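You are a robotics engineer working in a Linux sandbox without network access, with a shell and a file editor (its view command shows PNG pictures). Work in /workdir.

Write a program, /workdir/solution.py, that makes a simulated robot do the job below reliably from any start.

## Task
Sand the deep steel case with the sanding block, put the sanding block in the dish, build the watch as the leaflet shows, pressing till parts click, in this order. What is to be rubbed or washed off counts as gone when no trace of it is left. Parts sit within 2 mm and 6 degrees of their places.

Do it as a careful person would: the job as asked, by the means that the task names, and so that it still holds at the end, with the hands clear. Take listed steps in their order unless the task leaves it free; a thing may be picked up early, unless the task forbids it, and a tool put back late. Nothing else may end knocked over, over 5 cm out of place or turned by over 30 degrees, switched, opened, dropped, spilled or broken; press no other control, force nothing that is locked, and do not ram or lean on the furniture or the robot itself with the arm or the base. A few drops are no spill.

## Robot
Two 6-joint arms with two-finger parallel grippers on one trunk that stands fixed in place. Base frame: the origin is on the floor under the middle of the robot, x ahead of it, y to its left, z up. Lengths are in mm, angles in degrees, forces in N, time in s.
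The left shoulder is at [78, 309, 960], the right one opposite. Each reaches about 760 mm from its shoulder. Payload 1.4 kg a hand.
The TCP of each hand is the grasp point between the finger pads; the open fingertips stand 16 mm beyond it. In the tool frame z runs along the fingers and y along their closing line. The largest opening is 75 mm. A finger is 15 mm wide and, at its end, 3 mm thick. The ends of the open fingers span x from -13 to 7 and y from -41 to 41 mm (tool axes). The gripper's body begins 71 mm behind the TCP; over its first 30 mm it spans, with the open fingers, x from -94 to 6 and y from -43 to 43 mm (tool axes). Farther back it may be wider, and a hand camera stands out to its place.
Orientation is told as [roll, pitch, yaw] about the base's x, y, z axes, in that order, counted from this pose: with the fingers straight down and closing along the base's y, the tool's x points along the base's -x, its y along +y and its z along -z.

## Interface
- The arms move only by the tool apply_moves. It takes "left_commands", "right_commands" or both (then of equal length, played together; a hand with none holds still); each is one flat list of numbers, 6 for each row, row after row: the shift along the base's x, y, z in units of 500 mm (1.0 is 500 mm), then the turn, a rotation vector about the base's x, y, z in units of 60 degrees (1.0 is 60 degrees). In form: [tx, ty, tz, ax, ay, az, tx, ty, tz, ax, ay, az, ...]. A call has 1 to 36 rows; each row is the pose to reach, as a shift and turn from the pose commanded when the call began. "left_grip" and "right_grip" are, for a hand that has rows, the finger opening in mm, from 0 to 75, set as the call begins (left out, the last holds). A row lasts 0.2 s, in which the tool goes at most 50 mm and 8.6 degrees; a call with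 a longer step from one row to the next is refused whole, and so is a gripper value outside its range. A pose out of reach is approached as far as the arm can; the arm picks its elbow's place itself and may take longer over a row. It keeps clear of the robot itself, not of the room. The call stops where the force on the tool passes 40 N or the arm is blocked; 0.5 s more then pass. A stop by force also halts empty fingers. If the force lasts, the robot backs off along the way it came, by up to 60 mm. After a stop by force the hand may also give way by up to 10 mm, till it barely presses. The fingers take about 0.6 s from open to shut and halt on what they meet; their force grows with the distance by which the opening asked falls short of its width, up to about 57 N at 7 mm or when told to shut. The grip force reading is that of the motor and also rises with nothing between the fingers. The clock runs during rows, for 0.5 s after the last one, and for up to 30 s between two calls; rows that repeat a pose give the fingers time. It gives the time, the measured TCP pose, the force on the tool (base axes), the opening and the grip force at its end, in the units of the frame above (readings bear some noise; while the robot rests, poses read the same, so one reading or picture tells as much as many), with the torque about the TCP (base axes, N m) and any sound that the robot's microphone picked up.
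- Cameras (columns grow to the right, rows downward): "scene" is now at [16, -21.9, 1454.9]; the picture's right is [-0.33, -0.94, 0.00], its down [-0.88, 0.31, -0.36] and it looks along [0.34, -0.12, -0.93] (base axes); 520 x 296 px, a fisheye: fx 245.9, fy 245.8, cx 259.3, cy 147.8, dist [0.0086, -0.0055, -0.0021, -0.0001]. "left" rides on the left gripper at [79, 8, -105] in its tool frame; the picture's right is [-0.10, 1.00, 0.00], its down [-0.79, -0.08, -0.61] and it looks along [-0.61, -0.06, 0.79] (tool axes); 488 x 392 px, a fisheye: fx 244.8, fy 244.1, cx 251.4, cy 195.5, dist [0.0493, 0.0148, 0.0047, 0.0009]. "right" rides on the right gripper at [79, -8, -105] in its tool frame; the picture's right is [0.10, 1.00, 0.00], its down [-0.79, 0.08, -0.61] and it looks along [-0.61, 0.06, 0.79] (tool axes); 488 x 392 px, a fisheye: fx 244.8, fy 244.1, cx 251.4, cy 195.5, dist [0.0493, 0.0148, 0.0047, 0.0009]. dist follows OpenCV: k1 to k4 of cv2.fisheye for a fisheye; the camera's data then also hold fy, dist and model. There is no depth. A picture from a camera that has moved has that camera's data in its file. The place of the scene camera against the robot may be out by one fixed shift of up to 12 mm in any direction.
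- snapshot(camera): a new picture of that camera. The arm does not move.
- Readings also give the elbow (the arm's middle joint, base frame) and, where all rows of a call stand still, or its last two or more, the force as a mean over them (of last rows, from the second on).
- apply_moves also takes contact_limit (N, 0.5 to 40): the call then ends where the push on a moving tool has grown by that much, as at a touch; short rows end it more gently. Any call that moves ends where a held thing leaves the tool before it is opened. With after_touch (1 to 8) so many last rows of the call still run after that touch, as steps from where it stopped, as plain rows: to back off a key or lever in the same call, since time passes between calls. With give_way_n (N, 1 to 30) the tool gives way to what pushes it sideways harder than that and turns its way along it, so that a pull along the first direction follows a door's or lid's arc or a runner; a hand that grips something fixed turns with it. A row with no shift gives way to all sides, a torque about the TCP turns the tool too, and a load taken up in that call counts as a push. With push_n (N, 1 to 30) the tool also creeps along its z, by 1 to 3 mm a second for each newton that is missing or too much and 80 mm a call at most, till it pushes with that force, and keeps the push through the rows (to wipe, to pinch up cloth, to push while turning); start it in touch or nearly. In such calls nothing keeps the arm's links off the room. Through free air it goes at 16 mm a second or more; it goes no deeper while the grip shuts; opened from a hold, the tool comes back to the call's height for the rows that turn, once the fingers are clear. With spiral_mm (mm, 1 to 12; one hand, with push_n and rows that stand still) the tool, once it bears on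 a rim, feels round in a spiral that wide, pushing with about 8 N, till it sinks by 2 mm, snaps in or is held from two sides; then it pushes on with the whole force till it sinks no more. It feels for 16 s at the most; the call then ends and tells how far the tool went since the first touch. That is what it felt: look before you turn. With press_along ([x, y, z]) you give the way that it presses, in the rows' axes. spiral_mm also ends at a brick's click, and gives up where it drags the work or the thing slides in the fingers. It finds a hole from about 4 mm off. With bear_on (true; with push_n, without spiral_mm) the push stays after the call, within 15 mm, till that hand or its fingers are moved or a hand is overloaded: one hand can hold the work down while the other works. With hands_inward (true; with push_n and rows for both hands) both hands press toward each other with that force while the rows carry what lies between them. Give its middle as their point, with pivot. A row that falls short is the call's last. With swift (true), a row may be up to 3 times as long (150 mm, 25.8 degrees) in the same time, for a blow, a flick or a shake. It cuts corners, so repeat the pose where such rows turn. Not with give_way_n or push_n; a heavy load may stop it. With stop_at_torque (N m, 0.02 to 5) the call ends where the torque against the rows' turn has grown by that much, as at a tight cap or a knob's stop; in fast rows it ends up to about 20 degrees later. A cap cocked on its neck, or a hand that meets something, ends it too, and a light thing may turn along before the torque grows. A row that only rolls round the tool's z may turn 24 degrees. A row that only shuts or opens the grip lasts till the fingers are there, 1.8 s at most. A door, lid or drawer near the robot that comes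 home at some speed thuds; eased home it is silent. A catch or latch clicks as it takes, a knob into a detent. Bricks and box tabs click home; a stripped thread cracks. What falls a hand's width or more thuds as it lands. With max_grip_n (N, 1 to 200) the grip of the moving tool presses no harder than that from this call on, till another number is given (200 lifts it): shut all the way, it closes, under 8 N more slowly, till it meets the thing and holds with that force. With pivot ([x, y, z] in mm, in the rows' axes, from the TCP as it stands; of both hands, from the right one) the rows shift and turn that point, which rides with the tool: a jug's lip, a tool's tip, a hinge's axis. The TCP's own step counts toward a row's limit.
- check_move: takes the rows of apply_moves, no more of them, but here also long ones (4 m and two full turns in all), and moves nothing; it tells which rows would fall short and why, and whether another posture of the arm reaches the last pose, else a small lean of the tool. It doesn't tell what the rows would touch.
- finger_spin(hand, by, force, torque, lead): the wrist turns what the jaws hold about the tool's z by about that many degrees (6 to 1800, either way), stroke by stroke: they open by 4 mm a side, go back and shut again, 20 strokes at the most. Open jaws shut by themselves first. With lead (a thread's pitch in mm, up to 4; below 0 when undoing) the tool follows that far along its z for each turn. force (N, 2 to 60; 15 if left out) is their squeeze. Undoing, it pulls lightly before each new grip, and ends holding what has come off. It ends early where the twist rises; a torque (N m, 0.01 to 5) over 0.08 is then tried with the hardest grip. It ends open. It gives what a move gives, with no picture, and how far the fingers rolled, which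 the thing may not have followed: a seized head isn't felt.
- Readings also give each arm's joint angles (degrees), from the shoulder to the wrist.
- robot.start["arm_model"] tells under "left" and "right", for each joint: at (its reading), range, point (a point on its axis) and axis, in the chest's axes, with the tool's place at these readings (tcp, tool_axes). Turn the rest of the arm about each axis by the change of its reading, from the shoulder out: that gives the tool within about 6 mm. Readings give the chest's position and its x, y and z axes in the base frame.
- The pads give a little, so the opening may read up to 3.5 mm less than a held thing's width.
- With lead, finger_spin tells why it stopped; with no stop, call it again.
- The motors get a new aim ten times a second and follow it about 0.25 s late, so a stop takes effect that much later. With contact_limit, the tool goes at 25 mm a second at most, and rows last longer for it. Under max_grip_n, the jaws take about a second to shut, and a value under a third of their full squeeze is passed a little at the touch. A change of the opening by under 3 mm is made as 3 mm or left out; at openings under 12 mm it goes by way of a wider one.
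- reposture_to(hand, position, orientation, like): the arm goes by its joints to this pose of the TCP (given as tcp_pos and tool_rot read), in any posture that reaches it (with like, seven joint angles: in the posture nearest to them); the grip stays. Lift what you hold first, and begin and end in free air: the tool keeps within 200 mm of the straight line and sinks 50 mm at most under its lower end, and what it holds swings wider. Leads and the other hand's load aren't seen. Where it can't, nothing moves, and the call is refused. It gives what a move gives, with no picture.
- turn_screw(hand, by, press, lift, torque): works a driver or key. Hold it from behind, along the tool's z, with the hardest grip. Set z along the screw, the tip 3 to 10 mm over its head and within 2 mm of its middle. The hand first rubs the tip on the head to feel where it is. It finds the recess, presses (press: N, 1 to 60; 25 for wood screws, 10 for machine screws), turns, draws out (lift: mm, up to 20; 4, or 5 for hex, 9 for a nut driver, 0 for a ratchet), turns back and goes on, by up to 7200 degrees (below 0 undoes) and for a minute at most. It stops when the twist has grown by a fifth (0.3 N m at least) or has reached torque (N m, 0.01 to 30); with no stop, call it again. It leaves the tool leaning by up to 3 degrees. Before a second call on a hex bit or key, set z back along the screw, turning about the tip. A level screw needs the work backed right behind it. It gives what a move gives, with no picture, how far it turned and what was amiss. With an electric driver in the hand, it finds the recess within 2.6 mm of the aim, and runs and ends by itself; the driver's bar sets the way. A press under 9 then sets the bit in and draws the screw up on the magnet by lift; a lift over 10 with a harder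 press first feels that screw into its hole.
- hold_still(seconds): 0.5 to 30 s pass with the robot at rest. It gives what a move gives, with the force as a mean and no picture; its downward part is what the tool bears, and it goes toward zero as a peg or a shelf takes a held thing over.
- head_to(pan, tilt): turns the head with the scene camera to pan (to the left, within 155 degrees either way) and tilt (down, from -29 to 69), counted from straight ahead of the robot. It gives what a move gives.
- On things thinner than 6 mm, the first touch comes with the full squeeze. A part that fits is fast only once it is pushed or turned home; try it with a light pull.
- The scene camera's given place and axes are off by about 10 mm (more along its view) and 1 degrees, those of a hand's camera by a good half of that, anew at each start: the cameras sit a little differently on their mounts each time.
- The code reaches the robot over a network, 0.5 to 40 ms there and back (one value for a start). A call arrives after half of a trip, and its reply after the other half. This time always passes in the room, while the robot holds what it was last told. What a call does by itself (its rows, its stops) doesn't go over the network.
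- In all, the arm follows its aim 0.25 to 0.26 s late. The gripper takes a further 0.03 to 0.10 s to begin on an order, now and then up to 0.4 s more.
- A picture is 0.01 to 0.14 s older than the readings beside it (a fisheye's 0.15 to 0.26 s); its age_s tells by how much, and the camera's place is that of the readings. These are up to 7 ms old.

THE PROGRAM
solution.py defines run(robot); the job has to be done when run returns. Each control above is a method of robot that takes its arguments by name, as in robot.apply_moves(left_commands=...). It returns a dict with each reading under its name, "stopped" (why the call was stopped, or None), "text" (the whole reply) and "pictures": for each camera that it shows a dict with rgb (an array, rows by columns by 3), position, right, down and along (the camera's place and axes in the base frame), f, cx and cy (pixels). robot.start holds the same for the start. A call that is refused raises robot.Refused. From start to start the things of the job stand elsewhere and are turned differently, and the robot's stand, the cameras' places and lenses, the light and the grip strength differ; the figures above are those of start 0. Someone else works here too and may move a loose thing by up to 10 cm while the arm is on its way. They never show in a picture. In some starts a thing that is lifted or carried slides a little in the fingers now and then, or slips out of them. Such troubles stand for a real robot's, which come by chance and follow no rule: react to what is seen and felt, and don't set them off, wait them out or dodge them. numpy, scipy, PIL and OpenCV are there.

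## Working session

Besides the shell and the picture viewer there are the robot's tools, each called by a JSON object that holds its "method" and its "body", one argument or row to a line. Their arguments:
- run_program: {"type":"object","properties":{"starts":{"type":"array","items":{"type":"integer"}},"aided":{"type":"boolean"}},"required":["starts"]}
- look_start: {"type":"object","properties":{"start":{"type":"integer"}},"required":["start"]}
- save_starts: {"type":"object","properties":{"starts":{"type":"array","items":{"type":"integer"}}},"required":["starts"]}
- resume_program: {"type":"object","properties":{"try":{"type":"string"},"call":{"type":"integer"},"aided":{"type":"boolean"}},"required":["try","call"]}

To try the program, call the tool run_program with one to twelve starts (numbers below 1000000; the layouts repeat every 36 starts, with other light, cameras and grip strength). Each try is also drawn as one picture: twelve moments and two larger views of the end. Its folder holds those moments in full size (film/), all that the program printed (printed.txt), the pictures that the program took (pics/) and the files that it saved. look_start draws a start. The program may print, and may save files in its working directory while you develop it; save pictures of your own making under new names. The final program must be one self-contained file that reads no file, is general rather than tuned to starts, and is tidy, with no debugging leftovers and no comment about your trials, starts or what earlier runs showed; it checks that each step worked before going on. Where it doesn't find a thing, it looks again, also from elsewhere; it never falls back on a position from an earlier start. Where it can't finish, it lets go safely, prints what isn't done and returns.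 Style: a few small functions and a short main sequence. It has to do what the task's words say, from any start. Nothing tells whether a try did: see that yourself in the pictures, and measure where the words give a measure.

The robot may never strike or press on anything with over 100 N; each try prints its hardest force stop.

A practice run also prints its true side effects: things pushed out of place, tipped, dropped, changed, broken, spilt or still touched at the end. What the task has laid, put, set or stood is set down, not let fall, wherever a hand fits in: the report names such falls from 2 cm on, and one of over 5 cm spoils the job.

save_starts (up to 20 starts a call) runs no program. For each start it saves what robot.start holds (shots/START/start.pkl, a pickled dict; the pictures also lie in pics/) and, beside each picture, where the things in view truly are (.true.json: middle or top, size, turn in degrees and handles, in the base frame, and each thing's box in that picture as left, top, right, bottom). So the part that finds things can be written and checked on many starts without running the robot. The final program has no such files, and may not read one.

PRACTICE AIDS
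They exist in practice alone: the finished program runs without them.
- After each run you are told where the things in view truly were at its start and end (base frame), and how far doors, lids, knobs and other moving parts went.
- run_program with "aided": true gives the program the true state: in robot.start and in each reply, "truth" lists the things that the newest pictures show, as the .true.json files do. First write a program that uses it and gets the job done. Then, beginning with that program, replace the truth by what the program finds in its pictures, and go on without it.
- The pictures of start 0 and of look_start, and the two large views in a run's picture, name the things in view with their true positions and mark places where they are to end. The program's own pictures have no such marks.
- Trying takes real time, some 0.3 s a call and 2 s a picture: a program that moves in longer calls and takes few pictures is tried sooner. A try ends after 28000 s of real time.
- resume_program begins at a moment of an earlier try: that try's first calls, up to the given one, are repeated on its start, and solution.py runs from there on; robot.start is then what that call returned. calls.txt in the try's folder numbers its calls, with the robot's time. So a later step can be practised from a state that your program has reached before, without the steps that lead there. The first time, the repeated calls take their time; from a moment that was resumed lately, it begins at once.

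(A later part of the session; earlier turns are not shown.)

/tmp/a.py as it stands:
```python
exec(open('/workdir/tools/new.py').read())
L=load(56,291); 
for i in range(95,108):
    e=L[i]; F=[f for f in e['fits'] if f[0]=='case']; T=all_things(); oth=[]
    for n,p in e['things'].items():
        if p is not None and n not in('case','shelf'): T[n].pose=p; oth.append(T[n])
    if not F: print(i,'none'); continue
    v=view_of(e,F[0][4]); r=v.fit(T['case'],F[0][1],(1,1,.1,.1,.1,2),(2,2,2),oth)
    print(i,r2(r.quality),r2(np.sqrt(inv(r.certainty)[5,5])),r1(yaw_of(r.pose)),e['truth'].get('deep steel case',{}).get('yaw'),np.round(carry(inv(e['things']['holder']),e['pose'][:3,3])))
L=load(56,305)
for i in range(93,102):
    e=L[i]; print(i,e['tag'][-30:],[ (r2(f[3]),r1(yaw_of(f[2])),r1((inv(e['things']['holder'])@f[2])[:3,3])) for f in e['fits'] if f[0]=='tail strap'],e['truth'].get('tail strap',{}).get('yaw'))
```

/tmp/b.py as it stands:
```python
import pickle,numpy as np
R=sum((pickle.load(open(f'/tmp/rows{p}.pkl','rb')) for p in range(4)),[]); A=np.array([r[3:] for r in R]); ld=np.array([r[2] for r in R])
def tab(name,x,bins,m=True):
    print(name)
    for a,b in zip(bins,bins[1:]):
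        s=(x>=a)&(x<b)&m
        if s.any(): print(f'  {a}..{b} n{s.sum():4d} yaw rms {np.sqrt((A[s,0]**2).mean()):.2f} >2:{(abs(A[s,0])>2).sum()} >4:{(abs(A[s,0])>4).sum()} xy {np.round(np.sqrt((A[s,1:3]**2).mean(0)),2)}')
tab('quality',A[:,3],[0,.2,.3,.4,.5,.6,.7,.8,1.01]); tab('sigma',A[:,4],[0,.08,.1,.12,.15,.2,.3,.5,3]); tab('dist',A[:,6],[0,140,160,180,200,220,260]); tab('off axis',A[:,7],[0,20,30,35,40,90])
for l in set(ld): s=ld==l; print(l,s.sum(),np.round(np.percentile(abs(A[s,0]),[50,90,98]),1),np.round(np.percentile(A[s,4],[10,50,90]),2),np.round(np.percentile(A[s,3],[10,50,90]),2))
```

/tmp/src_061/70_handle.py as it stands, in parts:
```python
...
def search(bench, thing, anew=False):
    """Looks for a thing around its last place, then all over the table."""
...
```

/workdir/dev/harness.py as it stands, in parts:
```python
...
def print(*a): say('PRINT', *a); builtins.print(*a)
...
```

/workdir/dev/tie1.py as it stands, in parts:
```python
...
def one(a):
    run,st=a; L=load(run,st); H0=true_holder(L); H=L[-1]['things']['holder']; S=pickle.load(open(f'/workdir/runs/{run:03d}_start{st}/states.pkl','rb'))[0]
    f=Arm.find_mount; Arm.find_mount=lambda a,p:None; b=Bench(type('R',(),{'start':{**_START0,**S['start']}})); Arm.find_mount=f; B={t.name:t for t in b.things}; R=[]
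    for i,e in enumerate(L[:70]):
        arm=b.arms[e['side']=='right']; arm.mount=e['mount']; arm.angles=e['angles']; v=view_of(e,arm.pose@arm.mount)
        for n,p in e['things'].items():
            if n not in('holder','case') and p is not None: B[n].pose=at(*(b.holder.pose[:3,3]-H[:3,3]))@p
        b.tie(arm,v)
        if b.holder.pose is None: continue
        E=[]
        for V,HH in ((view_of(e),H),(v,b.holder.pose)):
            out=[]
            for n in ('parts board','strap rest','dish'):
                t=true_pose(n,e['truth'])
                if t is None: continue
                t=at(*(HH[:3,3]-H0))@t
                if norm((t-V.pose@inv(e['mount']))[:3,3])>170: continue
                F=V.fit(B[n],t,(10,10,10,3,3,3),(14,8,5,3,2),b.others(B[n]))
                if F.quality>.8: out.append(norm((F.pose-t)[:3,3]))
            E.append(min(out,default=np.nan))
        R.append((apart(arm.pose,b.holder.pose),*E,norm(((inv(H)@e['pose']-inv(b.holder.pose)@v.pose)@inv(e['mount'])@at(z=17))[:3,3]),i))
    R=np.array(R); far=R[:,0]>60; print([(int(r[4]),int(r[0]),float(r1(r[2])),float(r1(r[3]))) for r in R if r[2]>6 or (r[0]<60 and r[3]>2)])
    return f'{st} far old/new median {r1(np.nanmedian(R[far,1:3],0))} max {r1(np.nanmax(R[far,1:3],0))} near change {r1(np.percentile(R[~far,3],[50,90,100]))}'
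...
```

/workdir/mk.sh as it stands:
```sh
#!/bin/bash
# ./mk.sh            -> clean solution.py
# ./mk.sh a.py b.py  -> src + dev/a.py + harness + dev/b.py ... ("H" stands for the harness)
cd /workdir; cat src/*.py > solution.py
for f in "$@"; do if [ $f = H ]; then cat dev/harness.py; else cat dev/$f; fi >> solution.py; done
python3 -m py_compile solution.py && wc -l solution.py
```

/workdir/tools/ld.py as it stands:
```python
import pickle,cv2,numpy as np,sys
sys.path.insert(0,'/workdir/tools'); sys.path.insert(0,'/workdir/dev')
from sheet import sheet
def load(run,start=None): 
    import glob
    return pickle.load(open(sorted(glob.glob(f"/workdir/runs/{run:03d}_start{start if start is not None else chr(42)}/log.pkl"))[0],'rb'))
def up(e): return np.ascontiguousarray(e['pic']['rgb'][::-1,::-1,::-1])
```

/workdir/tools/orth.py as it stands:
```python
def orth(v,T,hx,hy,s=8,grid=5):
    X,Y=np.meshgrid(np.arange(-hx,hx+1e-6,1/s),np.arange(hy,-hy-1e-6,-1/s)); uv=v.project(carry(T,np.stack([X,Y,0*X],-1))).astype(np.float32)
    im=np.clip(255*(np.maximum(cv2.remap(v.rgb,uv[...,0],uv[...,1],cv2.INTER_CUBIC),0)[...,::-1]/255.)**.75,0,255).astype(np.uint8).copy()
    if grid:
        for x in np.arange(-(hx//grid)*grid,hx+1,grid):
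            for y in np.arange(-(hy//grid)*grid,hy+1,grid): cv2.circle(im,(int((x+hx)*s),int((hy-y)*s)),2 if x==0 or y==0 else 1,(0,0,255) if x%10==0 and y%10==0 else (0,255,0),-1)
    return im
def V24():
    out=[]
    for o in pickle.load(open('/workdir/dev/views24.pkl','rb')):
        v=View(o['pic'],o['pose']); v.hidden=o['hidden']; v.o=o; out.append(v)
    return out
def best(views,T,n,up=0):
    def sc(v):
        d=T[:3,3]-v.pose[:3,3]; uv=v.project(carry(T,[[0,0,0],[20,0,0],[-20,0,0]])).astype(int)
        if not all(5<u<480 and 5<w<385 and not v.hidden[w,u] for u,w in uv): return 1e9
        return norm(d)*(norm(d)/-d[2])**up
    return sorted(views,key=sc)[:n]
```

View /workdir/runs/061_start324/film.png

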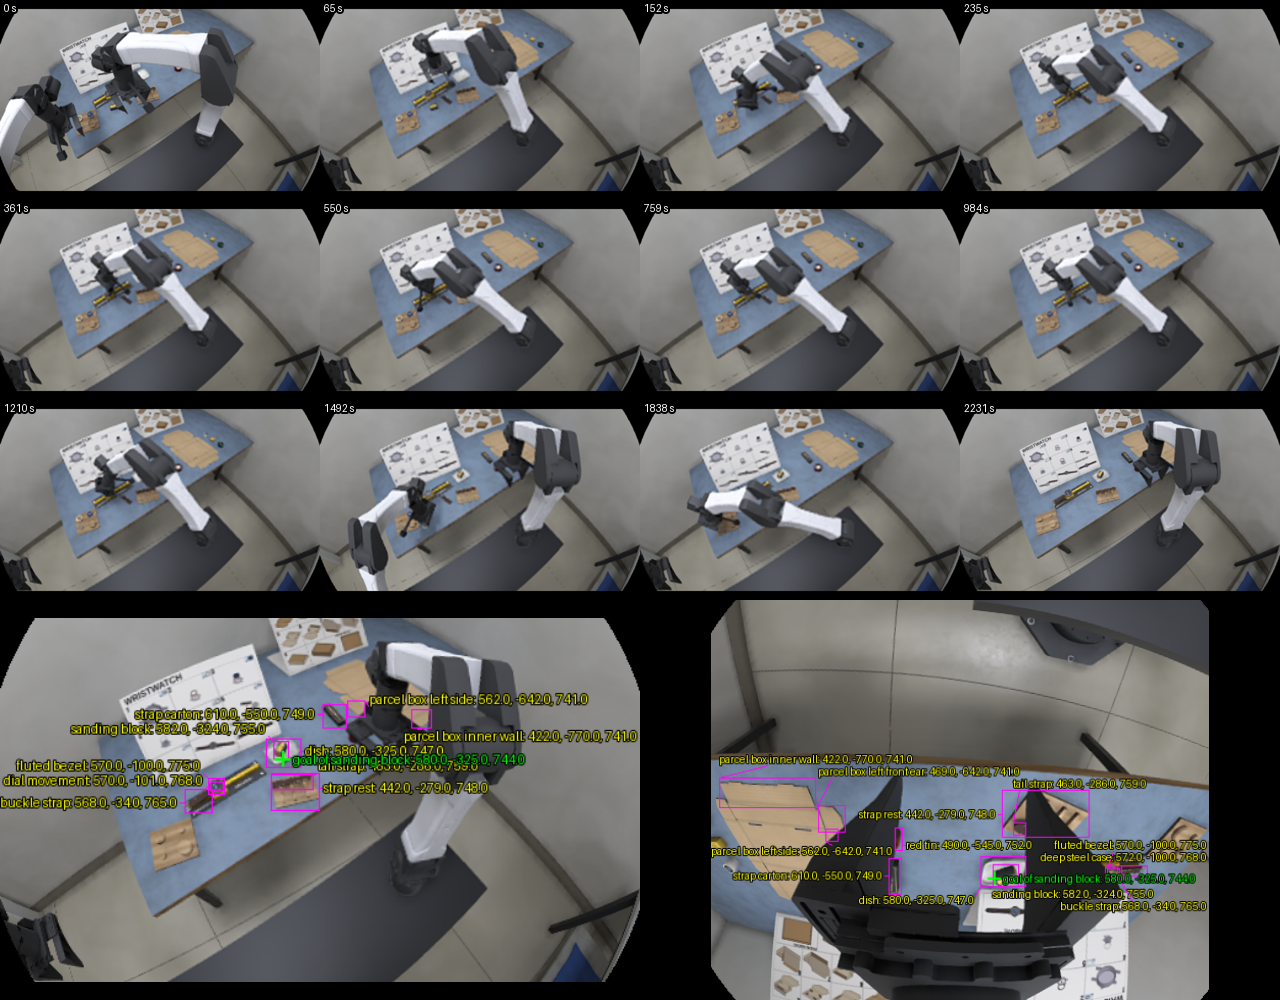

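View /workdir/runs/061_start327/film.png

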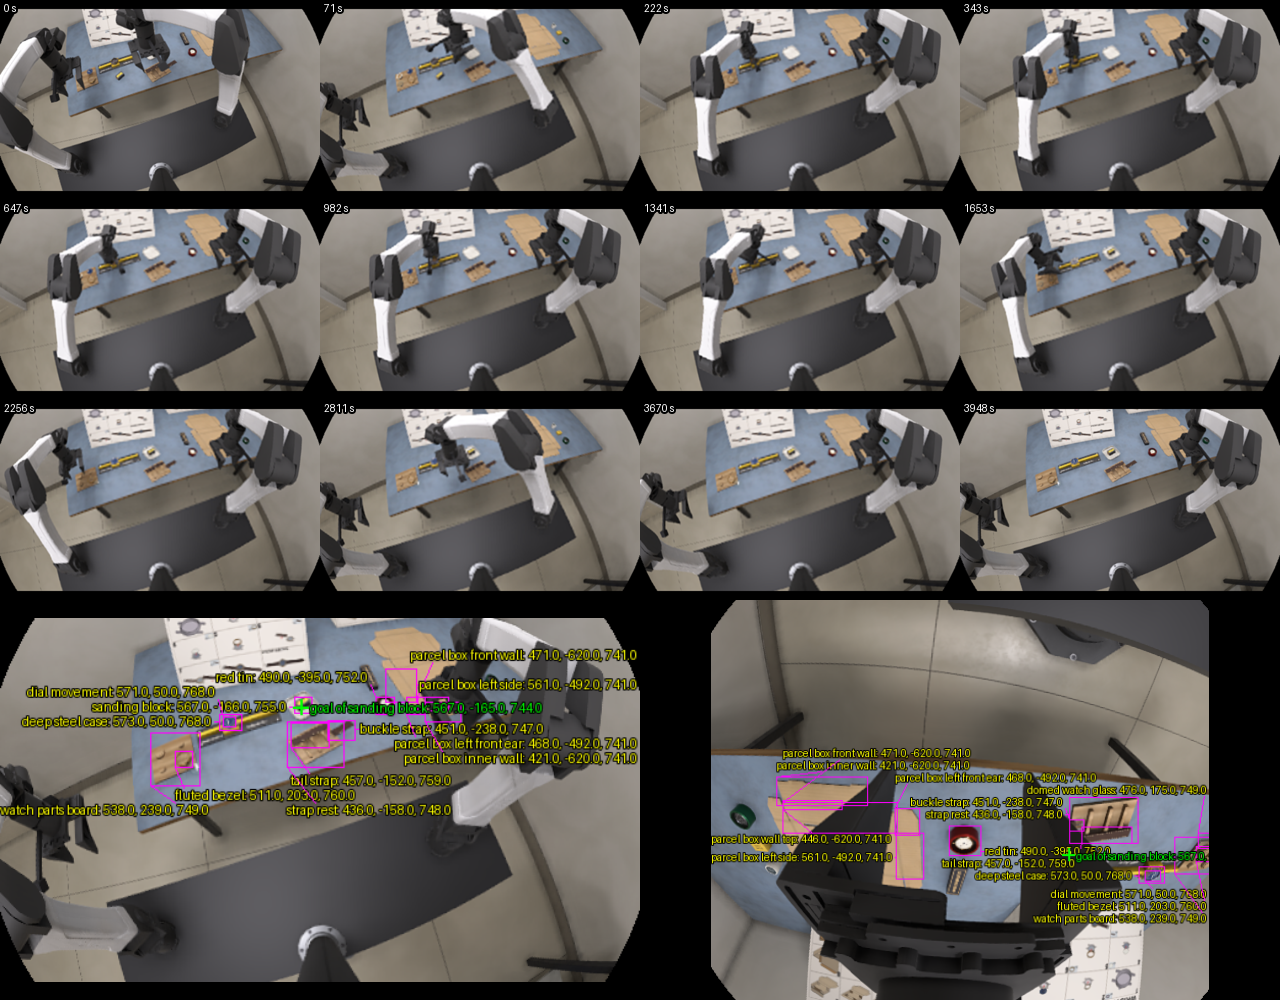

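```bash
cd /workdir; cat runs/061_start327/pics/$(ls runs/061_start327/pics | grep json | head -1); echo; cat dev/lim.py; cat dev/pv.py; cat tools/new.py
```

```text
{"position": [255.4, 217.8, 1080.5], "right": [0.0963, 0.9953, -0.0066], "down": [0.7868, -0.072, 0.6131], "along": [0.6098, -0.0642, -0.79], "f": 244.8, "cx": 251.4, "cy": 195.5, "fy": 244.1, "dist": [0.0493, 0.0148, 0.0047, 0.0009], "model": "fisheye", "age_s": 0.228}
CLOCK_LIMIT = 3200
# pv.py RUN START thing scale size cols i j k ... : crops round the case (thing '-' = no marks)
exec(open('/workdir/tools/new.py').read())
run,st,name,scale,size,cols=int(sys.argv[1]),int(sys.argv[2]),sys.argv[3],float(sys.argv[4]),int(sys.argv[5]),int(sys.argv[6]); L=load(run,st); ims=[]
for i in map(int,sys.argv[7:]):
    e=L[i]
    if name in THINGS and any(f[0]==name for f in e['fits']): im=shot(run,st,i,name,scale,size)
    else:
        v=view_of(e); im=draw(v,scale,at=v.pose@inv(e['mount'])@at(z=16) if name=='tip' else e['things']['case']@at(0,float(name[1:] or 0) if name[0]=='-' else 0,8),size=size); cv2.putText(im,f'{st}#{i}',(3,14),0,.5,(0,0,255),1)
    ims.append(im)
sheet(ims,'/workdir/v/a.png',cols,1)
import sys,glob; sys.path.insert(0,'/workdir/tools')
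from ld import *
for _f in sorted(glob.glob('/workdir/src/*.py')): exec(compile(open(_f).read(),_f,'exec'))
np.set_printoptions(linewidth=200,suppress=True)
def r1(x): return np.round(x,1)
def r2(x): return np.round(x,2)
exec(open('/workdir/tools/orth.py').read())
def table_gain(rgb):
    c=rgb[:200].reshape(-1,3).astype(float); c=c[c.sum(1)>150]; b=(c[:,2]-c[:,0])/c.sum(1); return TABLE_COLOUR/np.median(c[b>np.percentile(b,75)],0)
def V24():
    out=[]; G={}
    O=pickle.load(open('/workdir/dev/views24.pkl','rb'))
    for o in O: G.setdefault((o['start'],o['side']),[]).append(table_gain(o['pic']['rgb']))
    for o in O:
        v=View(o['pic'],o['pose'],np.median(G[o['start'],o['side']],0)); v.hidden|=o['hidden']; v.o=o; out.append(v)
    return out
def mark(v,thing,pose,others=(),reach=2):
    e,_=v.visible_edges(thing,pose,others)
    if len(e)==0: return
    p,n,s=v.trace(e,pose,reach); q=v.project(carry(pose,e[:,:3])); v.marks=getattr(v,'marks',[])+[(q,(abs(((q-p)*n).sum(1))<.8)&(s>3))]
def draw(v,scale=3,crop=None,at=None,size=60):
    im=cv2.resize(np.clip(255*(v.rgb[...,::-1]/255.)**.75,0,255).astype(np.uint8),None,fx=scale,fy=scale,interpolation=cv2.INTER_CUBIC)
    for q,good in getattr(v,'marks',[]):
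        for a,g in zip(q,good): cv2.circle(im,tuple(np.round((a+.5)*scale-.5).astype(int)),1 if scale>2.4 else 0,(0,255,0) if g else (0,0,255),-1)
    if at is not None:
        c=v.project(at[:3,3]); im=cv2.getRectSubPix(im,(int(2*size*scale),int(1.6*size*scale)),tuple(float(a) for a in np.round((c+.5)*scale-.5)))
    im=im[::-1,::-1]
    if crop: im=im[int(crop[1]*scale):int(crop[3]*scale),int(crop[0]*scale):int(crop[2]*scale)]
    return im.copy()
def tune(views,build,p0,sig={},free=None,rounds=(3,2,2),dflt=1.5):
    """fit shape parameters; each view has .T (thing pose), optional .others; free = per-view spread of the pose"""
    keys=list(p0); x0=np.array([p0[k] for k in keys],float); x=x0.copy(); S=np.array([sig.get(k,dflt) for k in keys]); D=lambda x:dict(zip(keys,x))
    for v in views: v.d=np.zeros(6)
    P=lambda v,d:v.T@frame(turn(d[3:]),d[:3]); F=np.array(free if free else [1e-3]*6,float)**-2
    for reach in rounds:
        t=build(D(x)); ts=[build(D(x+1e-4*e)) for e in np.eye(len(x))]; dP=np.array([(u.edges[:,:3]-t.edges[:,:3])/1e-4 for u in ts])
        t.edges=np.c_[t.edges]; index={tuple(r):i for i,r in enumerate(t.edges)}; xb=x.copy(); obs=[]
        for v in views:
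            e,_=v.visible_edges(t,P(v,v.d),getattr(v,'others',()))
            obs.append((np.array([index[tuple(r)] for r in e]),*v.trace(e,P(v,v.d),reach)) if len(e)>5 else None)
        for it in range(4):
            H=np.diag(S**-2.); g=(x-x0)/S**2; back=[]; R=[]; W=[]
            for v,o in zip(views,obs):
                if o is None: back.append(None); continue
                idx,uv,n,st=o; X=t.edges[idx,:3]+np.tensordot(x-xb,dP[:,idx],1); res=lambda X,d:((v.project(carry(P(v,d),X))-uv)*n).sum(1); r=res(X,v.d)
                Jp=np.array([(res(X+.01*d[idx],v.d)-r)/.01 for d in dP]).T; Jc=np.array([(res(X,v.d+1e-3*e)-r)/1e-3 for e in np.eye(6)]).T
                w=np.clip(st/8,0,1)**2/(1+(4*r/reach)**2)**2*4/reach**2
                A=Jc.T@(w[:,None]*Jc)+np.diag(F); B=Jc.T@(w[:,None]*Jp); a=Jc.T@(w*r)+F*v.d; Ai=inv(A)
                H+=Jp.T@(w[:,None]*Jp)-B.T@Ai@B; g+=Jp.T@(w*r)-B.T@Ai@a; back.append((Ai,B,a)); R+=list(abs(r)); W+=list((abs(r)<.8)&(st>3))
            dx=-np.linalg.solve(H,g); x+=dx
            for v,b in zip(views,back):
                if b: v.d=v.d-b[0]@(b[2]+b[1]@dx)
    print(t.name,len(views),'med',r2(np.median(R)),'q',r2(np.mean(W)),' '.join(f'{k}={a:.2f}({b:.2f})' for k,a,b in zip(keys,x,np.sqrt(np.diag(inv(H))))))
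    t=build(D(x))
    for v in views: v.marks=[]; v.fitted=P(v,v.d); mark(v,t,v.fitted,getattr(v,'others',()))
    return D(x)
NAMES={'holder':'deep steel case','case':'deep steel case','parts board':'watch parts board','dial':'dial movement','glass':'domed watch glass','bezel':'fluted bezel'}
def true_pose(name,T):
    t=T.get(NAMES.get(name,name))
    if t is None or 'centre' not in t: return None
    x,y,z=t['centre']; yaw=t.get('yaw',0); foot=t['foot_top_z'][0]
    if name=='holder': return at(x-2.2,y,740,0)
    if name=='case': return at(x,y,761.7,yaw+90)@at(-2.2)
    if name=='tail strap': return at(x,y,z-1.8,yaw)@at(-56.7)
    if name=='buckle strap': return at(x,y,z-2,yaw+180)@at(-42.7)
    if name=='dial': return at(x,y,foot,yaw+90)
    return at(x,y,foot,yaw)
def merged(L):
    T={}
    for e in L: T.update(e['truth'])
    return T
def view_of(e,pose=None,balance=None):
    v=View(e['pic'],e['pose'] if pose is None else pose,e['balance'] if balance is None else balance,e.get('angles')); v.e=e
    for hull in hand_hulls(e['width'])[:-1]: v.hide(carry(v.pose@inv(e['mount']),hull))
    return v

_START0=pickle.load(open('/workdir/shots/0/start.pkl','rb'))
def fake_arm(side,mount):
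    f=Arm.find_mount; Arm.find_mount=lambda s,p:mount
    a=Arm(type('R',(),{'start':_START0}),side); Arm.find_mount=f; return a

def all_things():
    T=[make_holder(),make_case(),*make_trays(),make_block(),*make_round_parts(),*make_straps()]
    return {t.name:t for t in T}
THINGS=all_things()
def last_fit(e,name,best=True):
    F=[f for f in e['fits'] if f[0]==name]; f=max(F,key=lambda f:f[3]) if best else F[-1]; return f
def shot(run,start,i,name,scale=4,size=55,marks=True,pose=None,_C={}):
    if (run,start) not in _C: _C[run,start]=load(run,start)
    e=_C[run,start][i]; f=last_fit(e,name) if pose is None else (name,pose,pose,0,e['pose']); v=view_of(e,f[4])
    if marks:
        oth=[]
        for n,p in e['things'].items():
            if p is not None and n not in (name,'shelf'): t=all_things()[n]; t.pose=p; oth.append(t)
        mark(v,THINGS[name],f[2],oth)
    im=draw(v,scale,at=f[2]@at(*THINGS[name].corners.mean(0)),size=size); cv2.putText(im,f'{start}#{i} q{f[3]:.2f}',(3,14),0,.5,(0,0,255),1); return im

def fake_bench(holder):
    A=Arm; globals()['Arm']=lambda r,s:type('A',(),{'load':None,'side':s})()
    b=Bench(None); globals()['Arm']=A
    b.holder.pose=holder; b.case.pose=holder@at(z=CASE_FOOT); return b
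MID = {'glass': 2.6, 'movement ring': 2.25, 'dial': 3.6, 'bezel': 3.5, 'sanding block': 11, 'dish': 7.2, 'parts board': 9.5, 'strap rest': 8.5}
def true_holder(L):
    c=next(e['truth']['deep steel case'] for e in L if 'deep steel case' in e['truth'])['centre']
    return np.array([round((c[0]-22)/50)*50+19.8, round(c[1]/50)*50, 740])
def err(name,pose,truth,H,H0):
    t=truth.get(NAMES.get(name,name))
    if t is None or 'centre' not in t or pose is None: return None
    mid=carry(pose,{'tail strap':(56.7,0,1.8),'buckle strap':(42.7,0,2),'case':(2.2,0,5.9)}.get(name,(0,0,MID.get(name,0))))
    dy=wrap(yaw_of(pose)-t.get('yaw',0)-{'dial':90,'case':90,'buckle strap':180}.get(name,0))
    if name not in ('dial','tail strap','buckle strap'): dy=(dy+90)%180-90
    if name in ('glass','bezel','movement ring'): dy=0
    return np.r_[mid-H[:3,3]-(t['centre']-H0),dy]
```

```bash
cd /workdir; ./mk.sh H lim.py; cat ev; cat st; cat lg
```

```text
1921 solution.py
#!/bin/bash
# ev RUN START... : events
r=$1; shift
for s in "$@"; do echo "== $s"; grep "${P:-TR\|TEXT\|PRINT\|STEP}" $(printf "runs/%03d_start%d/log.txt" $((10#$r)) $s) | sed 's/  */ /g; s/\.0 / /g; s/\.0,/,/g' | cut -c1-${W:-170}; done
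#!/bin/bash
# st RUN START... : strokes and rust
r=$1; shift
for s in "$@"; do echo == $s; grep '> sand_q\|RUST\|stroke\|PRINT\|TEXT' $(printf "runs/%03d_start%d/log.txt" $((10#$r)) $s) | sed 's/  */ /g' | python3 -c "
import sys,re
for l in sys.stdin:
    m=re.search(r'stroke \[(\S+) (\S+) (\S+)\] \[(\S+) (\S+)\] (\S+) (\S+) end (\S+)',l)
    if m: print('%.0f,%.0f(%s)'%(float(m[1]),float(m[2]),m[7]),end=' ') if '${V:-}' else 0
    else: print(l.strip()[:150])
"; done
#!/bin/bash
# lg run start 'pattern' nlines [occurrence] [exclude]
f=$(printf "/workdir/runs/%03d_start%d/log.txt" $((10#$1)) $2)
n=$(grep -n -- "$3" $f | sed -n "${5:-1}p" | cut -d: -f1)
tail -n +$n $f | grep -v -- "${6:-^zzz}" | head -${4:-30} | sed 's/  */ /g; s/\.0 / /g; s/-0 /0 /g' | cut -c1-${W:-200}
```

{"method": "run_program", "body": {
  "starts": [324,327,330,333],
  "aided": true
}}

```text
start 324: the program ran to its end; ended at 2280 s after 1779 calls; force stops 0; side effects: none; picture: runs/062_start324/film.png
truly, at the start (base frame, mm): sanding block middle [484.0, -87.0, 751.0], turned 72.0 degrees; deep steel case middle [572.0, -100.0, 768.0], turned -90.0 degrees; dish top [580.0, -325.0, 744.0], turned -90.0 degrees; movement ring middle [536.0, 114.0, 759.0], turned -104.0 degrees; dial movement middle [519.0, 45.0, 760.0], turned -174.0 degrees; domed watch glass middle [481.0, 127.0, 759.0], turned -104.0 degrees; fluted bezel middle [465.0, 59.0, 760.0], turned -104.0 degrees; buckle strap middle [493.0, -167.0, 742.0], turned -165.0 degrees; tail strap middle [463.0, -286.0, 759.0], turned -111.0 degrees; watch parts board middle [500.0, 86.0, 749.0], turned -104.0 degrees; strap rest middle [442.0, -279.0, 748.0], turned -111.0 degrees; dish middle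 [580.0, -325.0, 747.0], turned -90.0 degrees
truly, at the end (base frame, mm): sanding block middle [577.0, -323.0, 755.0], turned -28.0 degrees; deep steel case middle [572.0, -101.0, 768.0], turned -90.0 degrees; dish top [579.0, -326.0, 744.0], turned -90.0 degrees; movement ring middle [570.0, -101.0, 767.0], turned 166.0 degrees; dial movement middle [570.0, -101.0, 768.0], turned -91.0 degrees; domed watch glass middle [570.0, -101.0, 774.0], turned -104.0 degrees; fluted bezel middle [570.0, -101.0, 775.0], turned -104.0 degrees; buckle strap middle [570.0, -34.0, 764.0], turned -90.0 degrees; tail strap middle [570.0, -182.0, 764.0], turned -90.0 degrees; strap rest middle [442.0, -279.0, 748.0], turned -111.0 degrees; red tin middle [490.0, -545.0, 752.0], turned -80.0 degrees; parcel box left front ear middle [469.0, -642.0, 741.0], turned to -0.0 degrees (shut 90.0, open 0.0); dish middle [579.0, -326.0, 747.0], turned -90.0 degrees; strap carton middle [610.0, -550.0, 749.0], turned -6.0 degrees; parcel box left side middle [562.0, -642.0, 741.0], turned to 0.0 degrees (shut 90.0, open 0.0); parcel box inner wall middle [422.0, -770.0, 741.0], turned to 0.0 degrees (shut 90.0, open 0.0)
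truly, parts that move: parcel box left front ear turns from 90 (shut) to 0 (open) degrees: -0 at the start, -0 to -0 on the way, -0 at the end; parcel box left side turns from 90 (shut) to 0 (open) degrees: 0 at the start, 0 to 0 on the way, 0 at the end; parcel box inner wall turns from 90 (shut) to 0 (open) degrees: 0 at the start, 0 to 0 on the way, 0 at the end; parcel box left back ear turns from 90 (shut) to 0 (open) degrees: 0 at the start, 0 to 0 on the way, 0 at the end; parcel box left lid wing turns from 90 (shut) to 0 (open) degrees: 0 at the start, 0 to 0 on the way, 0 at the end; parcel box front wall turns from 90 (shut) to 0 (open) degrees: -0 at the start, -0 to -0 on the way, -0 at the end

start 327: the program ran to its end; ended at 2473 s after 1751 calls; force stops 0; side effects: none; picture: runs/062_start327/film.png
truly, at the start (base frame, mm): sanding block middle [475.0, 43.0, 751.0], turned 116.0 degrees; deep steel case middle [572.0, 50.0, 768.0], turned -90.0 degrees; dish top [567.0, -165.0, 744.0], turned 16.0 degrees; movement ring middle [564.0, 275.0, 759.0], turned -88.0 degrees; dial movement middle [567.0, 205.0, 760.0], turned -158.0 degrees; domed watch glass middle [508.0, 273.0, 759.0], turned -88.0 degrees; fluted bezel middle [511.0, 203.0, 760.0], turned -88.0 degrees; buckle strap middle [451.0, -238.0, 747.0], turned -69.0 degrees; tail strap middle [457.0, -152.0, 759.0], turned -77.0 degrees; strap rest middle [436.0, -158.0, 748.0], turned -77.0 degrees; watch parts board middle [538.0, 239.0, 749.0], turned -88.0 degrees; dish middle [567.0, -165.0, 747.0], turned 16.0 degrees; red tin middle [490.0, -395.0, 752.0], turned -80.0 degrees
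truly, at the end (base frame, mm): sanding block middle [566.0, -164.0, 755.0], turned 106.0 degrees; deep steel case middle [573.0, 50.0, 768.0], turned -92.0 degrees; dish top [567.0, -165.0, 744.0], turned 16.0 degrees; dial movement middle [570.0, 51.0, 768.0], turned -92.0 degrees; domed watch glass middle [570.0, 50.0, 774.0], turned -88.0 degrees; fluted bezel middle [570.0, 50.0, 775.0], turned -61.0 degrees; buckle strap middle [573.0, 117.0, 764.0], turned -92.0 degrees; tail strap middle [568.0, -31.0, 764.0], turned -92.0 degrees; red tin middle [490.0, -395.0, 752.0], turned -80.0 degrees; parcel box left front ear middle [468.0, -492.0, 741.0], turned to -0.0 degrees (shut 90.0, open 0.0); parcel box inner wall middle [421.0, -620.0, 741.0], turned to 0.0 degrees (shut 90.0, open 0.0); parcel box wall top middle [446.0, -620.0, 741.0], turned to -0.0 degrees (shut 90.0, open 0.0); parcel box front wall middle [471.0, -620.0, 741.0], turned to -0.0 degrees (shut 90.0, open 0.0); strap rest middle [436.0, -158.0, 748.0], turned -77.0 degrees; parcel box left side middle [561.0, -492.0, 741.0], turned to 0.0 degrees (shut 90.0, open 0.0); watch parts board middle [537.0, 239.0, 749.0], turned -88.0 degrees
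truly, parts that move: parcel box left front ear turns from 90 (shut) to 0 (open) degrees: -0 at the start, -0 to -0 on the way, -0 at the end; parcel box inner wall turns from 90 (shut) to 0 (open) degrees: 0 at the start, 0 to 0 on the way, 0 at the end; parcel box wall top turns from 90 (shut) to 0 (open) degrees: -0 at the start, -0 to -0 on the way, -0 at the end; parcel box front wall turns from 90 (shut) to 0 (open) degrees: -0 at the start, -0 to -0 on the way, -0 at the end; parcel box left side turns from 90 (shut) to 0 (open) degrees: 0 at the start, 0 to 0 on the way, 0 at the end; parcel box left back ear turns from 90 (shut) to 0 (open) degrees: 0 at the start, 0 to 0 on the way, 0 at the end; parcel box left lid wing turns from 90 (shut) to 0 (open) degrees: 0 at the start, 0 to 0 on the way, 0 at the end

start 330: the program ran to its end; ended at 2220 s after 1647 calls; force stops 0; side effects: none; picture: runs/062_start330/film.png
truly, at the start (base frame, mm): sanding block middle [354.0, 69.0, 751.0], turned 73.0 degrees; deep steel case middle [422.0, 100.0, 768.0], turned -90.0 degrees; dish top [430.0, -125.0, 744.0], turned -90.0 degrees; movement ring middle [400.0, 319.0, 759.0], turned -122.0 degrees; dial movement middle [363.0, 260.0, 760.0], turned 168.0 degrees; domed watch glass middle [353.0, 349.0, 759.0], turned -122.0 degrees; fluted bezel middle [316.0, 289.0, 760.0], turned -122.0 degrees; buckle strap middle [237.0, -81.0, 748.0], turned 96.0 degrees; tail strap middle [322.0, -91.0, 759.0], turned -122.0 degrees; watch parts board middle [358.0, 304.0, 749.0], turned -122.0 degrees; strap rest middle [303.0, -81.0, 748.0], turned -122.0 degrees; dish middle [430.0, -125.0, 747.0], turned -90.0 degrees; watch leaflet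 middle [629.0, 94.0, 873.0], turned -80.0 degrees; red tin middle [340.0, -345.0, 752.0], turned -80.0 degrees; strap carton middle [460.0, -350.0, 749.0], turned -6.0 degrees
truly, at the end (base frame, mm): sanding block middle [431.0, -124.0, 755.0], turned -60.0 degrees; deep steel case middle [422.0, 101.0, 768.0], turned -91.0 degrees; dish top [430.0, -125.0, 744.0], turned -90.0 degrees; dial movement middle [420.0, 101.0, 768.0], turned -94.0 degrees; domed watch glass middle [420.0, 101.0, 774.0], turned 80.0 degrees; fluted bezel middle [420.0, 101.0, 775.0], turned 151.0 degrees; buckle strap middle [420.0, 168.0, 764.0], turned -90.0 degrees; tail strap middle [418.0, 20.0, 764.0], turned -91.0 degrees; parcel box left front ear middle [319.0, -442.0, 741.0], turned to -0.0 degrees (shut 90.0, open 0.0); red tin middle [340.0, -345.0, 752.0], turned -80.0 degrees; watch parts board middle [358.0, 304.0, 749.0], turned -122.0 degrees; parcel box inner wall middle [271.0, -570.0, 741.0], turned to 0.0 degrees (shut 90.0, open 0.0); parcel box left side middle [411.0, -442.0, 741.0], turned to 0.0 degrees (shut 90.0, open 0.0); parcel box wall top middle [296.0, -570.0, 741.0], turned to -0.0 degrees (shut 90.0, open 0.0); parcel box front wall middle [321.0, -570.0, 741.0], turned to -0.0 degrees (shut 90.0, open 0.0); strap carton middle [460.0, -350.0, 749.0], turned -6.0 degrees
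truly, parts that move: parcel box left front ear turns from 90 (shut) to 0 (open) degrees: -0 at the start, -0 to -0 on the way, -0 at the end; parcel box left side turns from 90 (shut) to 0 (open) degrees: 0 at the start, 0 to 0 on the way, 0 at the end; parcel box wall top turns from 90 (shut) to 0 (open) degrees: -0 at the start, -0 to -0 on the way, -0 at the end; parcel box front wall turns from 90 (shut) to 0 (open) degrees: -0 at the start, -0 to -0 on the way, -0 at the end; parcel box inner wall turns from 90 (shut) to 0 (open) degrees: 0 at the start, 0 to 0 on the way, 0 at the end; parcel box left back ear turns from 90 (shut) to 0 (open) degrees: 0 at the start, 0 to 0 on the way, 0 at the end
the glass slipped out
the bezel slipped out

start 333: the program ran to its end; ended at 2672 s after 1852 calls; force stops 1, the hardest at 40 N; side effects: none; picture: runs/062_start333/film.png
truly, at the start (base frame, mm): sanding block middle [366.0, 153.0, 751.0], turned -59.0 degrees; deep steel case middle [472.0, 50.0, 768.0], turned -90.0 degrees; dish top [480.0, -175.0, 744.0], turned -90.0 degrees; movement ring middle [398.0, 317.0, 759.0], turned -75.0 degrees; dial movement middle [416.0, 250.0, 760.0], turned -145.0 degrees; domed watch glass middle [344.0, 303.0, 759.0], turned -75.0 degrees; fluted bezel middle [363.0, 235.0, 760.0], turned -75.0 degrees; buckle strap middle [427.0, -199.0, 742.0], turned 97.0 degrees; tail strap middle [362.0, -67.0, 759.0], turned -111.0 degrees; watch parts board middle [380.0, 276.0, 749.0], turned -75.0 degrees; strap rest middle [341.0, -60.0, 748.0], turned -111.0 degrees; dish middle [480.0, -175.0, 747.0], turned -90.0 degrees; red tin middle [390.0, -395.0, 752.0], turned -80.0 degrees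; watch leaflet middle [663.0, -36.0, 873.0], turned -94.0 degrees
truly, at the end (base frame, mm): sanding block middle [485.0, -173.0, 755.0], turned -88.0 degrees; deep steel case middle [472.0, 51.0, 768.0], turned -88.0 degrees; dish top [485.0, -171.0, 744.0], turned -87.0 degrees; dial movement middle [470.0, 51.0, 768.0], turned -87.0 degrees; domed watch glass middle [470.0, 51.0, 774.0], turned -72.0 degrees; fluted bezel middle [470.0, 51.0, 775.0], turned -73.0 degrees; buckle strap middle [467.0, 118.0, 764.0], turned -87.0 degrees; tail strap middle [473.0, -30.0, 764.0], turned -88.0 degrees; red tin middle [390.0, -395.0, 752.0], turned -80.0 degrees; parcel box left front ear middle [369.0, -492.0, 741.0], turned to -0.0 degrees (shut 90.0, open 0.0); watch parts board middle [380.0, 276.0, 749.0], turned -75.0 degrees; parcel box inner wall middle [322.0, -620.0, 741.0], turned to 0.0 degrees (shut 90.0, open 0.0); parcel box left side middle [461.0, -492.0, 741.0], turned to 0.0 degrees (shut 90.0, open 0.0); parcel box wall top middle [346.0, -620.0, 741.0], turned to -0.0 degrees (shut 90.0, open 0.0); parcel box front wall middle [371.0, -620.0, 741.0], turned to -0.0 degrees (shut 90.0, open 0.0); strap carton middle [510.0, -400.0, 749.0], turned -6.0 degrees
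truly, parts that move: parcel box left front ear turns from 90 (shut) to 0 (open) degrees: -0 at the start, -0 to -0 on the way, -0 at the end; parcel box left side turns from 90 (shut) to 0 (open) degrees: 0 at the start, 0 to 0 on the way, 0 at the end; parcel box inner wall turns from 90 (shut) to 0 (open) degrees: 0 at the start, 0 to 0 on the way, 0 at the end; parcel box wall top turns from 90 (shut) to 0 (open) degrees: -0 at the start, -0 to -0 on the way, -0 at the end; parcel box front wall turns from 90 (shut) to 0 (open) degrees: -0 at the start, -0 to -0 on the way, -0 at the end; parcel box left back ear turns from 90 (shut) to 0 (open) degrees: 0 at the start, 0 to 0 on the way, 0 at the end
```

```bash
cd /workdir; cat > dev/cp.py <<'E'
# cp.py RUN START list T0 T1 | cp.py RUN START full|tip|x,y,z scale size cols call call ... : pictures of a clean run
import sys,glob,json,re,cv2,numpy as np
run,st=int(sys.argv[1]),int(sys.argv[2]); D=f'/workdir/runs/{run:03d}_start{st}'
T={int(l.split()[0]):float(l.split()[1]) for l in open(D+'/calls.txt') if l[0].isdigit()}
F={int(re.search(r'/(\d+)_',p[len(D):])[1]):p for p in glob.glob(D+'/pics/*.json') if 'true' not in p and 'scene' not in p}
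def proj(j,p):
    l=np.array([j['right'],j['down'],j['along']])@(np.array(p)-j['position']); r=np.hypot(*l[:2]); a=np.arctan2(r,l[2])
    return l[:2]/r*a*np.polyval([*j['dist'][::-1],1],a*a)*[j['f'],j['fy']]+[j['cx'],j['cy']]
def tip(j): return np.array(j['position'])+144*np.array(j['along'])-11*np.array(j['down'])
if sys.argv[3]=='list':
    for n in sorted(F):
        if float(sys.argv[4])<=T.get(n,0)<=float(sys.argv[5]): j=json.load(open(F[n])); print(n,F[n].split('_')[-1][0],int(T.get(n,0)),*np.round(tip(j)).astype(int),end=' | ')
    sys.exit()
mode,scale,size,cols=sys.argv[3],float(sys.argv[4]),int(sys.argv[5]),int(sys.argv[6]); ims=[]
for n in map(int,sys.argv[7:]):
    j=json.load(open(F[n])); im=cv2.resize(cv2.imread(F[n][:-4]+'png'),None,fx=scale,fy=scale,interpolation=cv2.INTER_CUBIC)
    if mode!='full':
        c=proj(j,tip(j) if mode=='tip' else list(map(float,mode.split(',')))); im=cv2.getRectSubPix(im,(int(2*size*scale),int(1.6*size*scale)),tuple(map(float,np.clip(c,0,[487,391])*scale)))
    im=(255*(im[::-1,::-1]/255.)**.8).astype(np.uint8).copy(); cv2.putText(im,f'{n} {int(T.get(n,0))}s',(3,14),0,.5,(0,0,255),1); ims.append(im)
while len(ims)%cols: ims.append(0*ims[0])
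cv2.imwrite('/workdir/v/a.png',np.vstack([np.hstack(ims[k:k+cols]) for k in range(0,len(ims),cols)]))
E
python3 dev/cp.py 61 327 list 1650 2200
```

```text
1265 l 1663 565 273 789 | 1271 l 1675 567 269 768 | 1281 l 1688 566 271 761 | 1285 l 1693 564 270 776 | 1291 l 1699 577 44 794 | 1297 l 1708 576 40 790 | 1307 l 1718 576 40 783 | 1312 l 1729 575 40 803 | 1318 l 1735 537 123 794 | 1323 l 1741 582 76 812 | 1329 l 1747 568 198 785 | 1335 l 1762 569 200 768 | 1349 l 1784 570 198 765 | 1359 l 1796 571 199 765 | 1363 l 1806 569 199 779 | 1369 l 1812 576 45 798 | 1375 l 1818 575 44 788 | 1382 l 1828 577 45 784 | 1387 l 1833 576 45 805 | 1392 l 1838 538 124 794 | 1397 l 1844 581 78 807 | 1403 l 1851 513 272 788 | 1409 l 1858 514 274 770 | 1415 l 1869 514 275 762 | 1419 l 1874 512 275 778 | 1426 l 1881 577 45 796 | 1432 l 1888 580 45 791 | 1442 l 1903 580 46 785 | 1448 l 1910 579 47 806 | 1453 l 1915 574 45 787 | 1459 l 1925 576 44 793 | 1465 l 1932 577 45 788 | 1476 l 1944 504 51 894 | 1481 l 1953 576 40 795 | 1487 l 1965 577 41 789 | 1493 l 1983 575 41 780 | 1501 l 2001 576 44 794 | 1507 l 2014 574 45 787 | 1513 l 2039 576 46 781 | 1521 l 2049 576 44 793 | 1528 l 2060 576 45 792 | 1534 l 2073 577 45 788 | 1542 l 2088 504 51 894 | 1547 l 2096 468 24 879 | 1552 l 2136 386 93 866 | 1562 r 2168 492 -82 872 | 1567 r 2175 381 -34 865 | 
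```

```bash
cd /workdir; python3 dev/cp.py 61 327 tip 2 75 4 1403 1409 1415 1419 1426 1432 1442 1448 1453 1459 1465 1476
```

```text
(no output)
```

View /workdir/v/a.png

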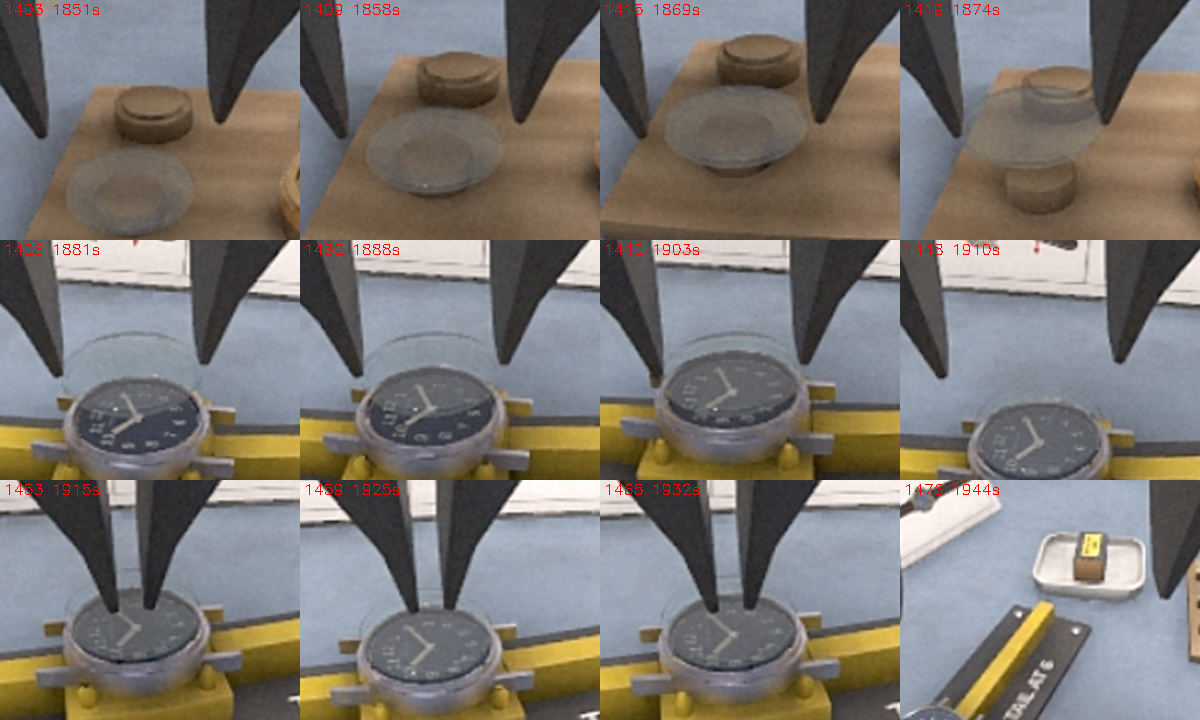

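```bash
cd /workdir; python3 dev/cp.py 61 327 574,48,778 3 50 4 1426 1432 1442 1448 1453 1465 1476 1481 1487 1493 1501 1507 1513 1521 1534 1542; sed -n '1464,1478p' runs/061_start327/calls.txt | tr '\n' ';'
```

```text
1464 1931.1 s apply_moves;1465 1932.6 s apply_moves;1466 1933.7 s hold_still;1467 1933.8 s snapshot;1468 1935.5 s apply_moves;1469 1936.7 s apply_moves;1470 1937.8 s apply_moves;1471 1939.4 s apply_moves;1472 1940.5 s hold_still;1473 1940.5 s snapshot;1474 1942.3 s apply_moves;1475 1943.2 s apply_moves;1476 1944.5 s apply_moves;1477 1945.5 s reposture_to;1478 1951.6 s apply_moves;
```

View /workdir/v/a.png

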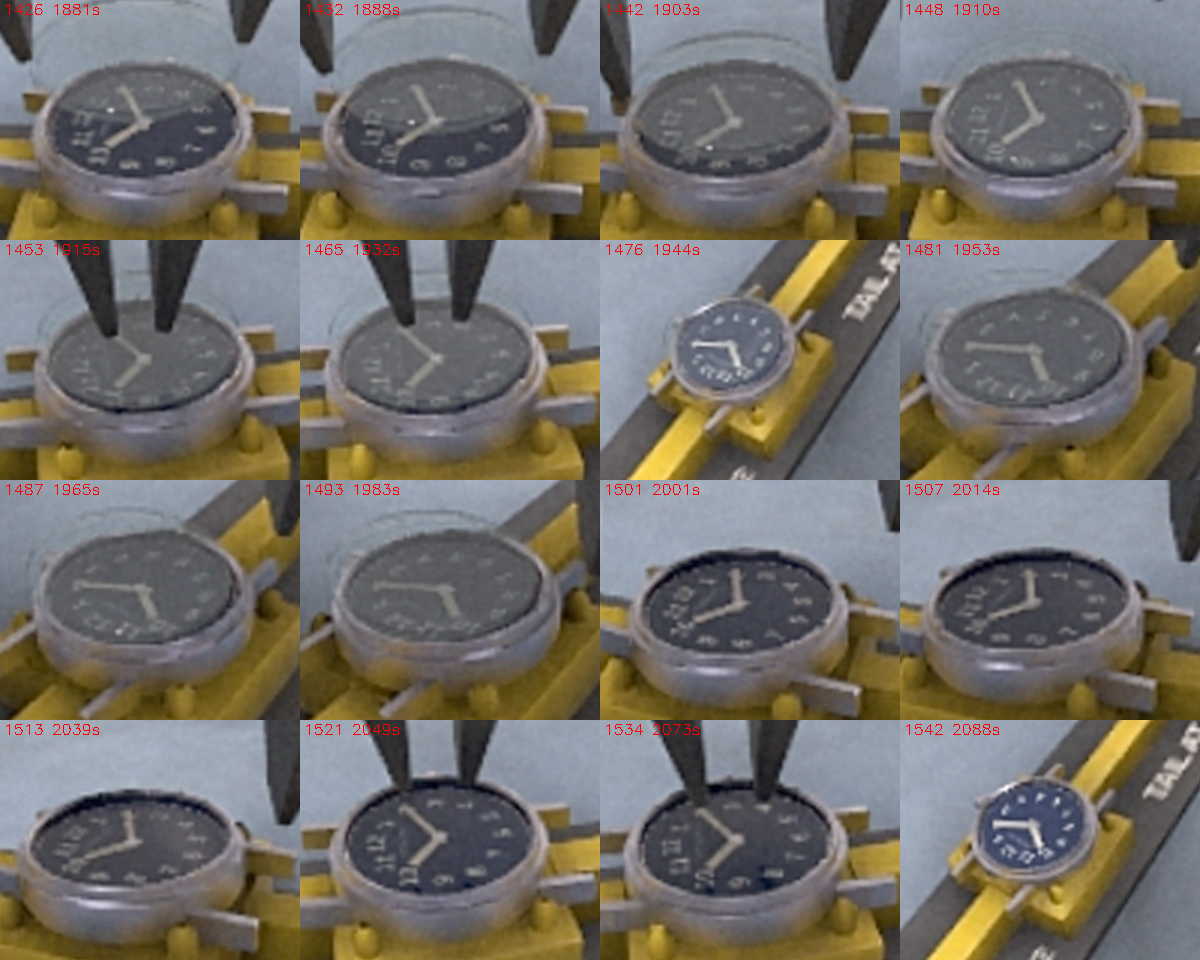

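```bash
cd /workdir; python3 dev/cp.py 61 328 list 1900 2320; echo; python3 dev/cp.py 61 324 list 1640 2150
```

```text
1450 r 1900 383 71 762 | 1454 r 1910 382 69 777 | 1460 r 1918 525 -97 790 | 1466 r 1925 525 -97 787 | 1477 r 1946 525 -97 781 | 1482 r 1953 524 -97 803 | 1487 r 1958 524 -98 787 | 1493 r 1964 524 -101 790 | 1499 r 1974 524 -100 784 | 1510 r 1985 541 -99 797 | 1516 r 1992 344 -283 775 | 1522 r 2000 348 -285 753 | 1528 r 2011 347 -285 744 | 1533 r 2016 341 -286 755 | 1541 r 2025 522 -27 793 | 1547 r 2031 520 -21 779 | 1553 r 2038 520 -25 772 | 1558 r 2045 519 -25 793 | 1563 r 2050 540 -95 797 | 1568 r 2062 524 -96 787 | 1574 r 2068 524 -96 780 | 1580 r 2074 526 -96 774 | 1590 r 2085 541 -96 797 | 1595 r 2091 519 -25 788 | 1601 r 2098 522 -19 775 | 1611 r 2114 518 -19 767 | 1617 r 2120 515 -20 764 | 1628 r 2139 516 -20 766 | 1636 r 2146 540 -92 795 | 1641 r 2152 525 -96 788 | 1647 r 2158 525 -97 780 | 1657 r 2170 525 -97 773 | 1667 r 2192 542 -97 796 | 1672 r 2198 521 -25 786 | 1678 r 2206 519 -21 770 | 1688 r 2220 520 -20 763 | 1696 r 2230 539 -93 795 | 1701 r 2237 525 -96 788 | 1708 r 2243 524 -97 781 | 1714 r 2257 525 -97 774 | 1724 r 2269 542 -98 796 | 1730 r 2276 424 -306 781 | 1736 r 2287 426 -303 764 | 1742 r 2295 425 -302 756 | 1747 r 2311 423 -308 768 | 
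1278 r 1660 400 -17 743 | 1292 r 1694 399 -16 743 | 1302 r 1724 400 -16 743 | 1306 r 1733 398 -18 759 | 1313 r 1741 574 -102 787 | 1319 r 1749 577 -100 783 | 1325 r 1756 577 -99 775 | 1330 r 1768 575 -100 796 | 1336 r 1775 523 -146 809 | 1342 r 1782 579 -136 798 | 1347 r 1789 520 26 782 | 1357 l 1801 472 105 865 | 1367 r 1820 527 41 786 | 1373 r 1831 523 40 766 | 1384 r 1846 526 40 759 | 1388 r 1850 523 38 770 | 1394 r 1858 574 -98 787 | 1400 r 1864 570 -100 773 | 1414 r 1883 575 -99 774 | 1420 r 1890 573 -98 774 | 1425 r 1897 571 -98 793 | 1431 r 1903 524 -147 810 | 1436 r 1908 579 -135 797 | 1442 r 1915 490 122 782 | 1448 r 1924 487 128 762 | 1458 r 1935 488 128 758 | 1462 r 1940 486 126 772 | 1468 r 1946 569 -103 779 | 1474 r 1957 572 -103 781 | 1480 r 1964 573 -103 774 | 1485 r 1969 570 -103 794 | 1490 r 1975 578 -102 784 | 1496 r 1983 577 -102 786 | 1502 r 1989 577 -103 776 | 1513 r 2002 520 -133 885 | 1518 r 2008 576 -107 784 | 1525 r 2017 574 -104 778 | 1531 r 2024 575 -106 771 | 1539 r 2034 574 -102 777 | 1545 r 2041 576 -101 779 | 1551 r 2047 576 -101 770 | 1559 r 2057 576 -103 782 | 1565 r 2063 575 -101 784 | 1571 r 2070 577 -103 778 | 1582 r 2084 473 55 784 | 1588 r 2093 470 56 767 | 1594 r 2103 471 56 759 | 1598 r 2108 469 55 774 | 1604 r 2115 576 -100 788 | 1611 r 2129 577 -102 784 | 1617 r 2135 576 -102 777 | 1622 r 2141 573 -103 795 | 1627 r 2147 576 -104 778 | 
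```

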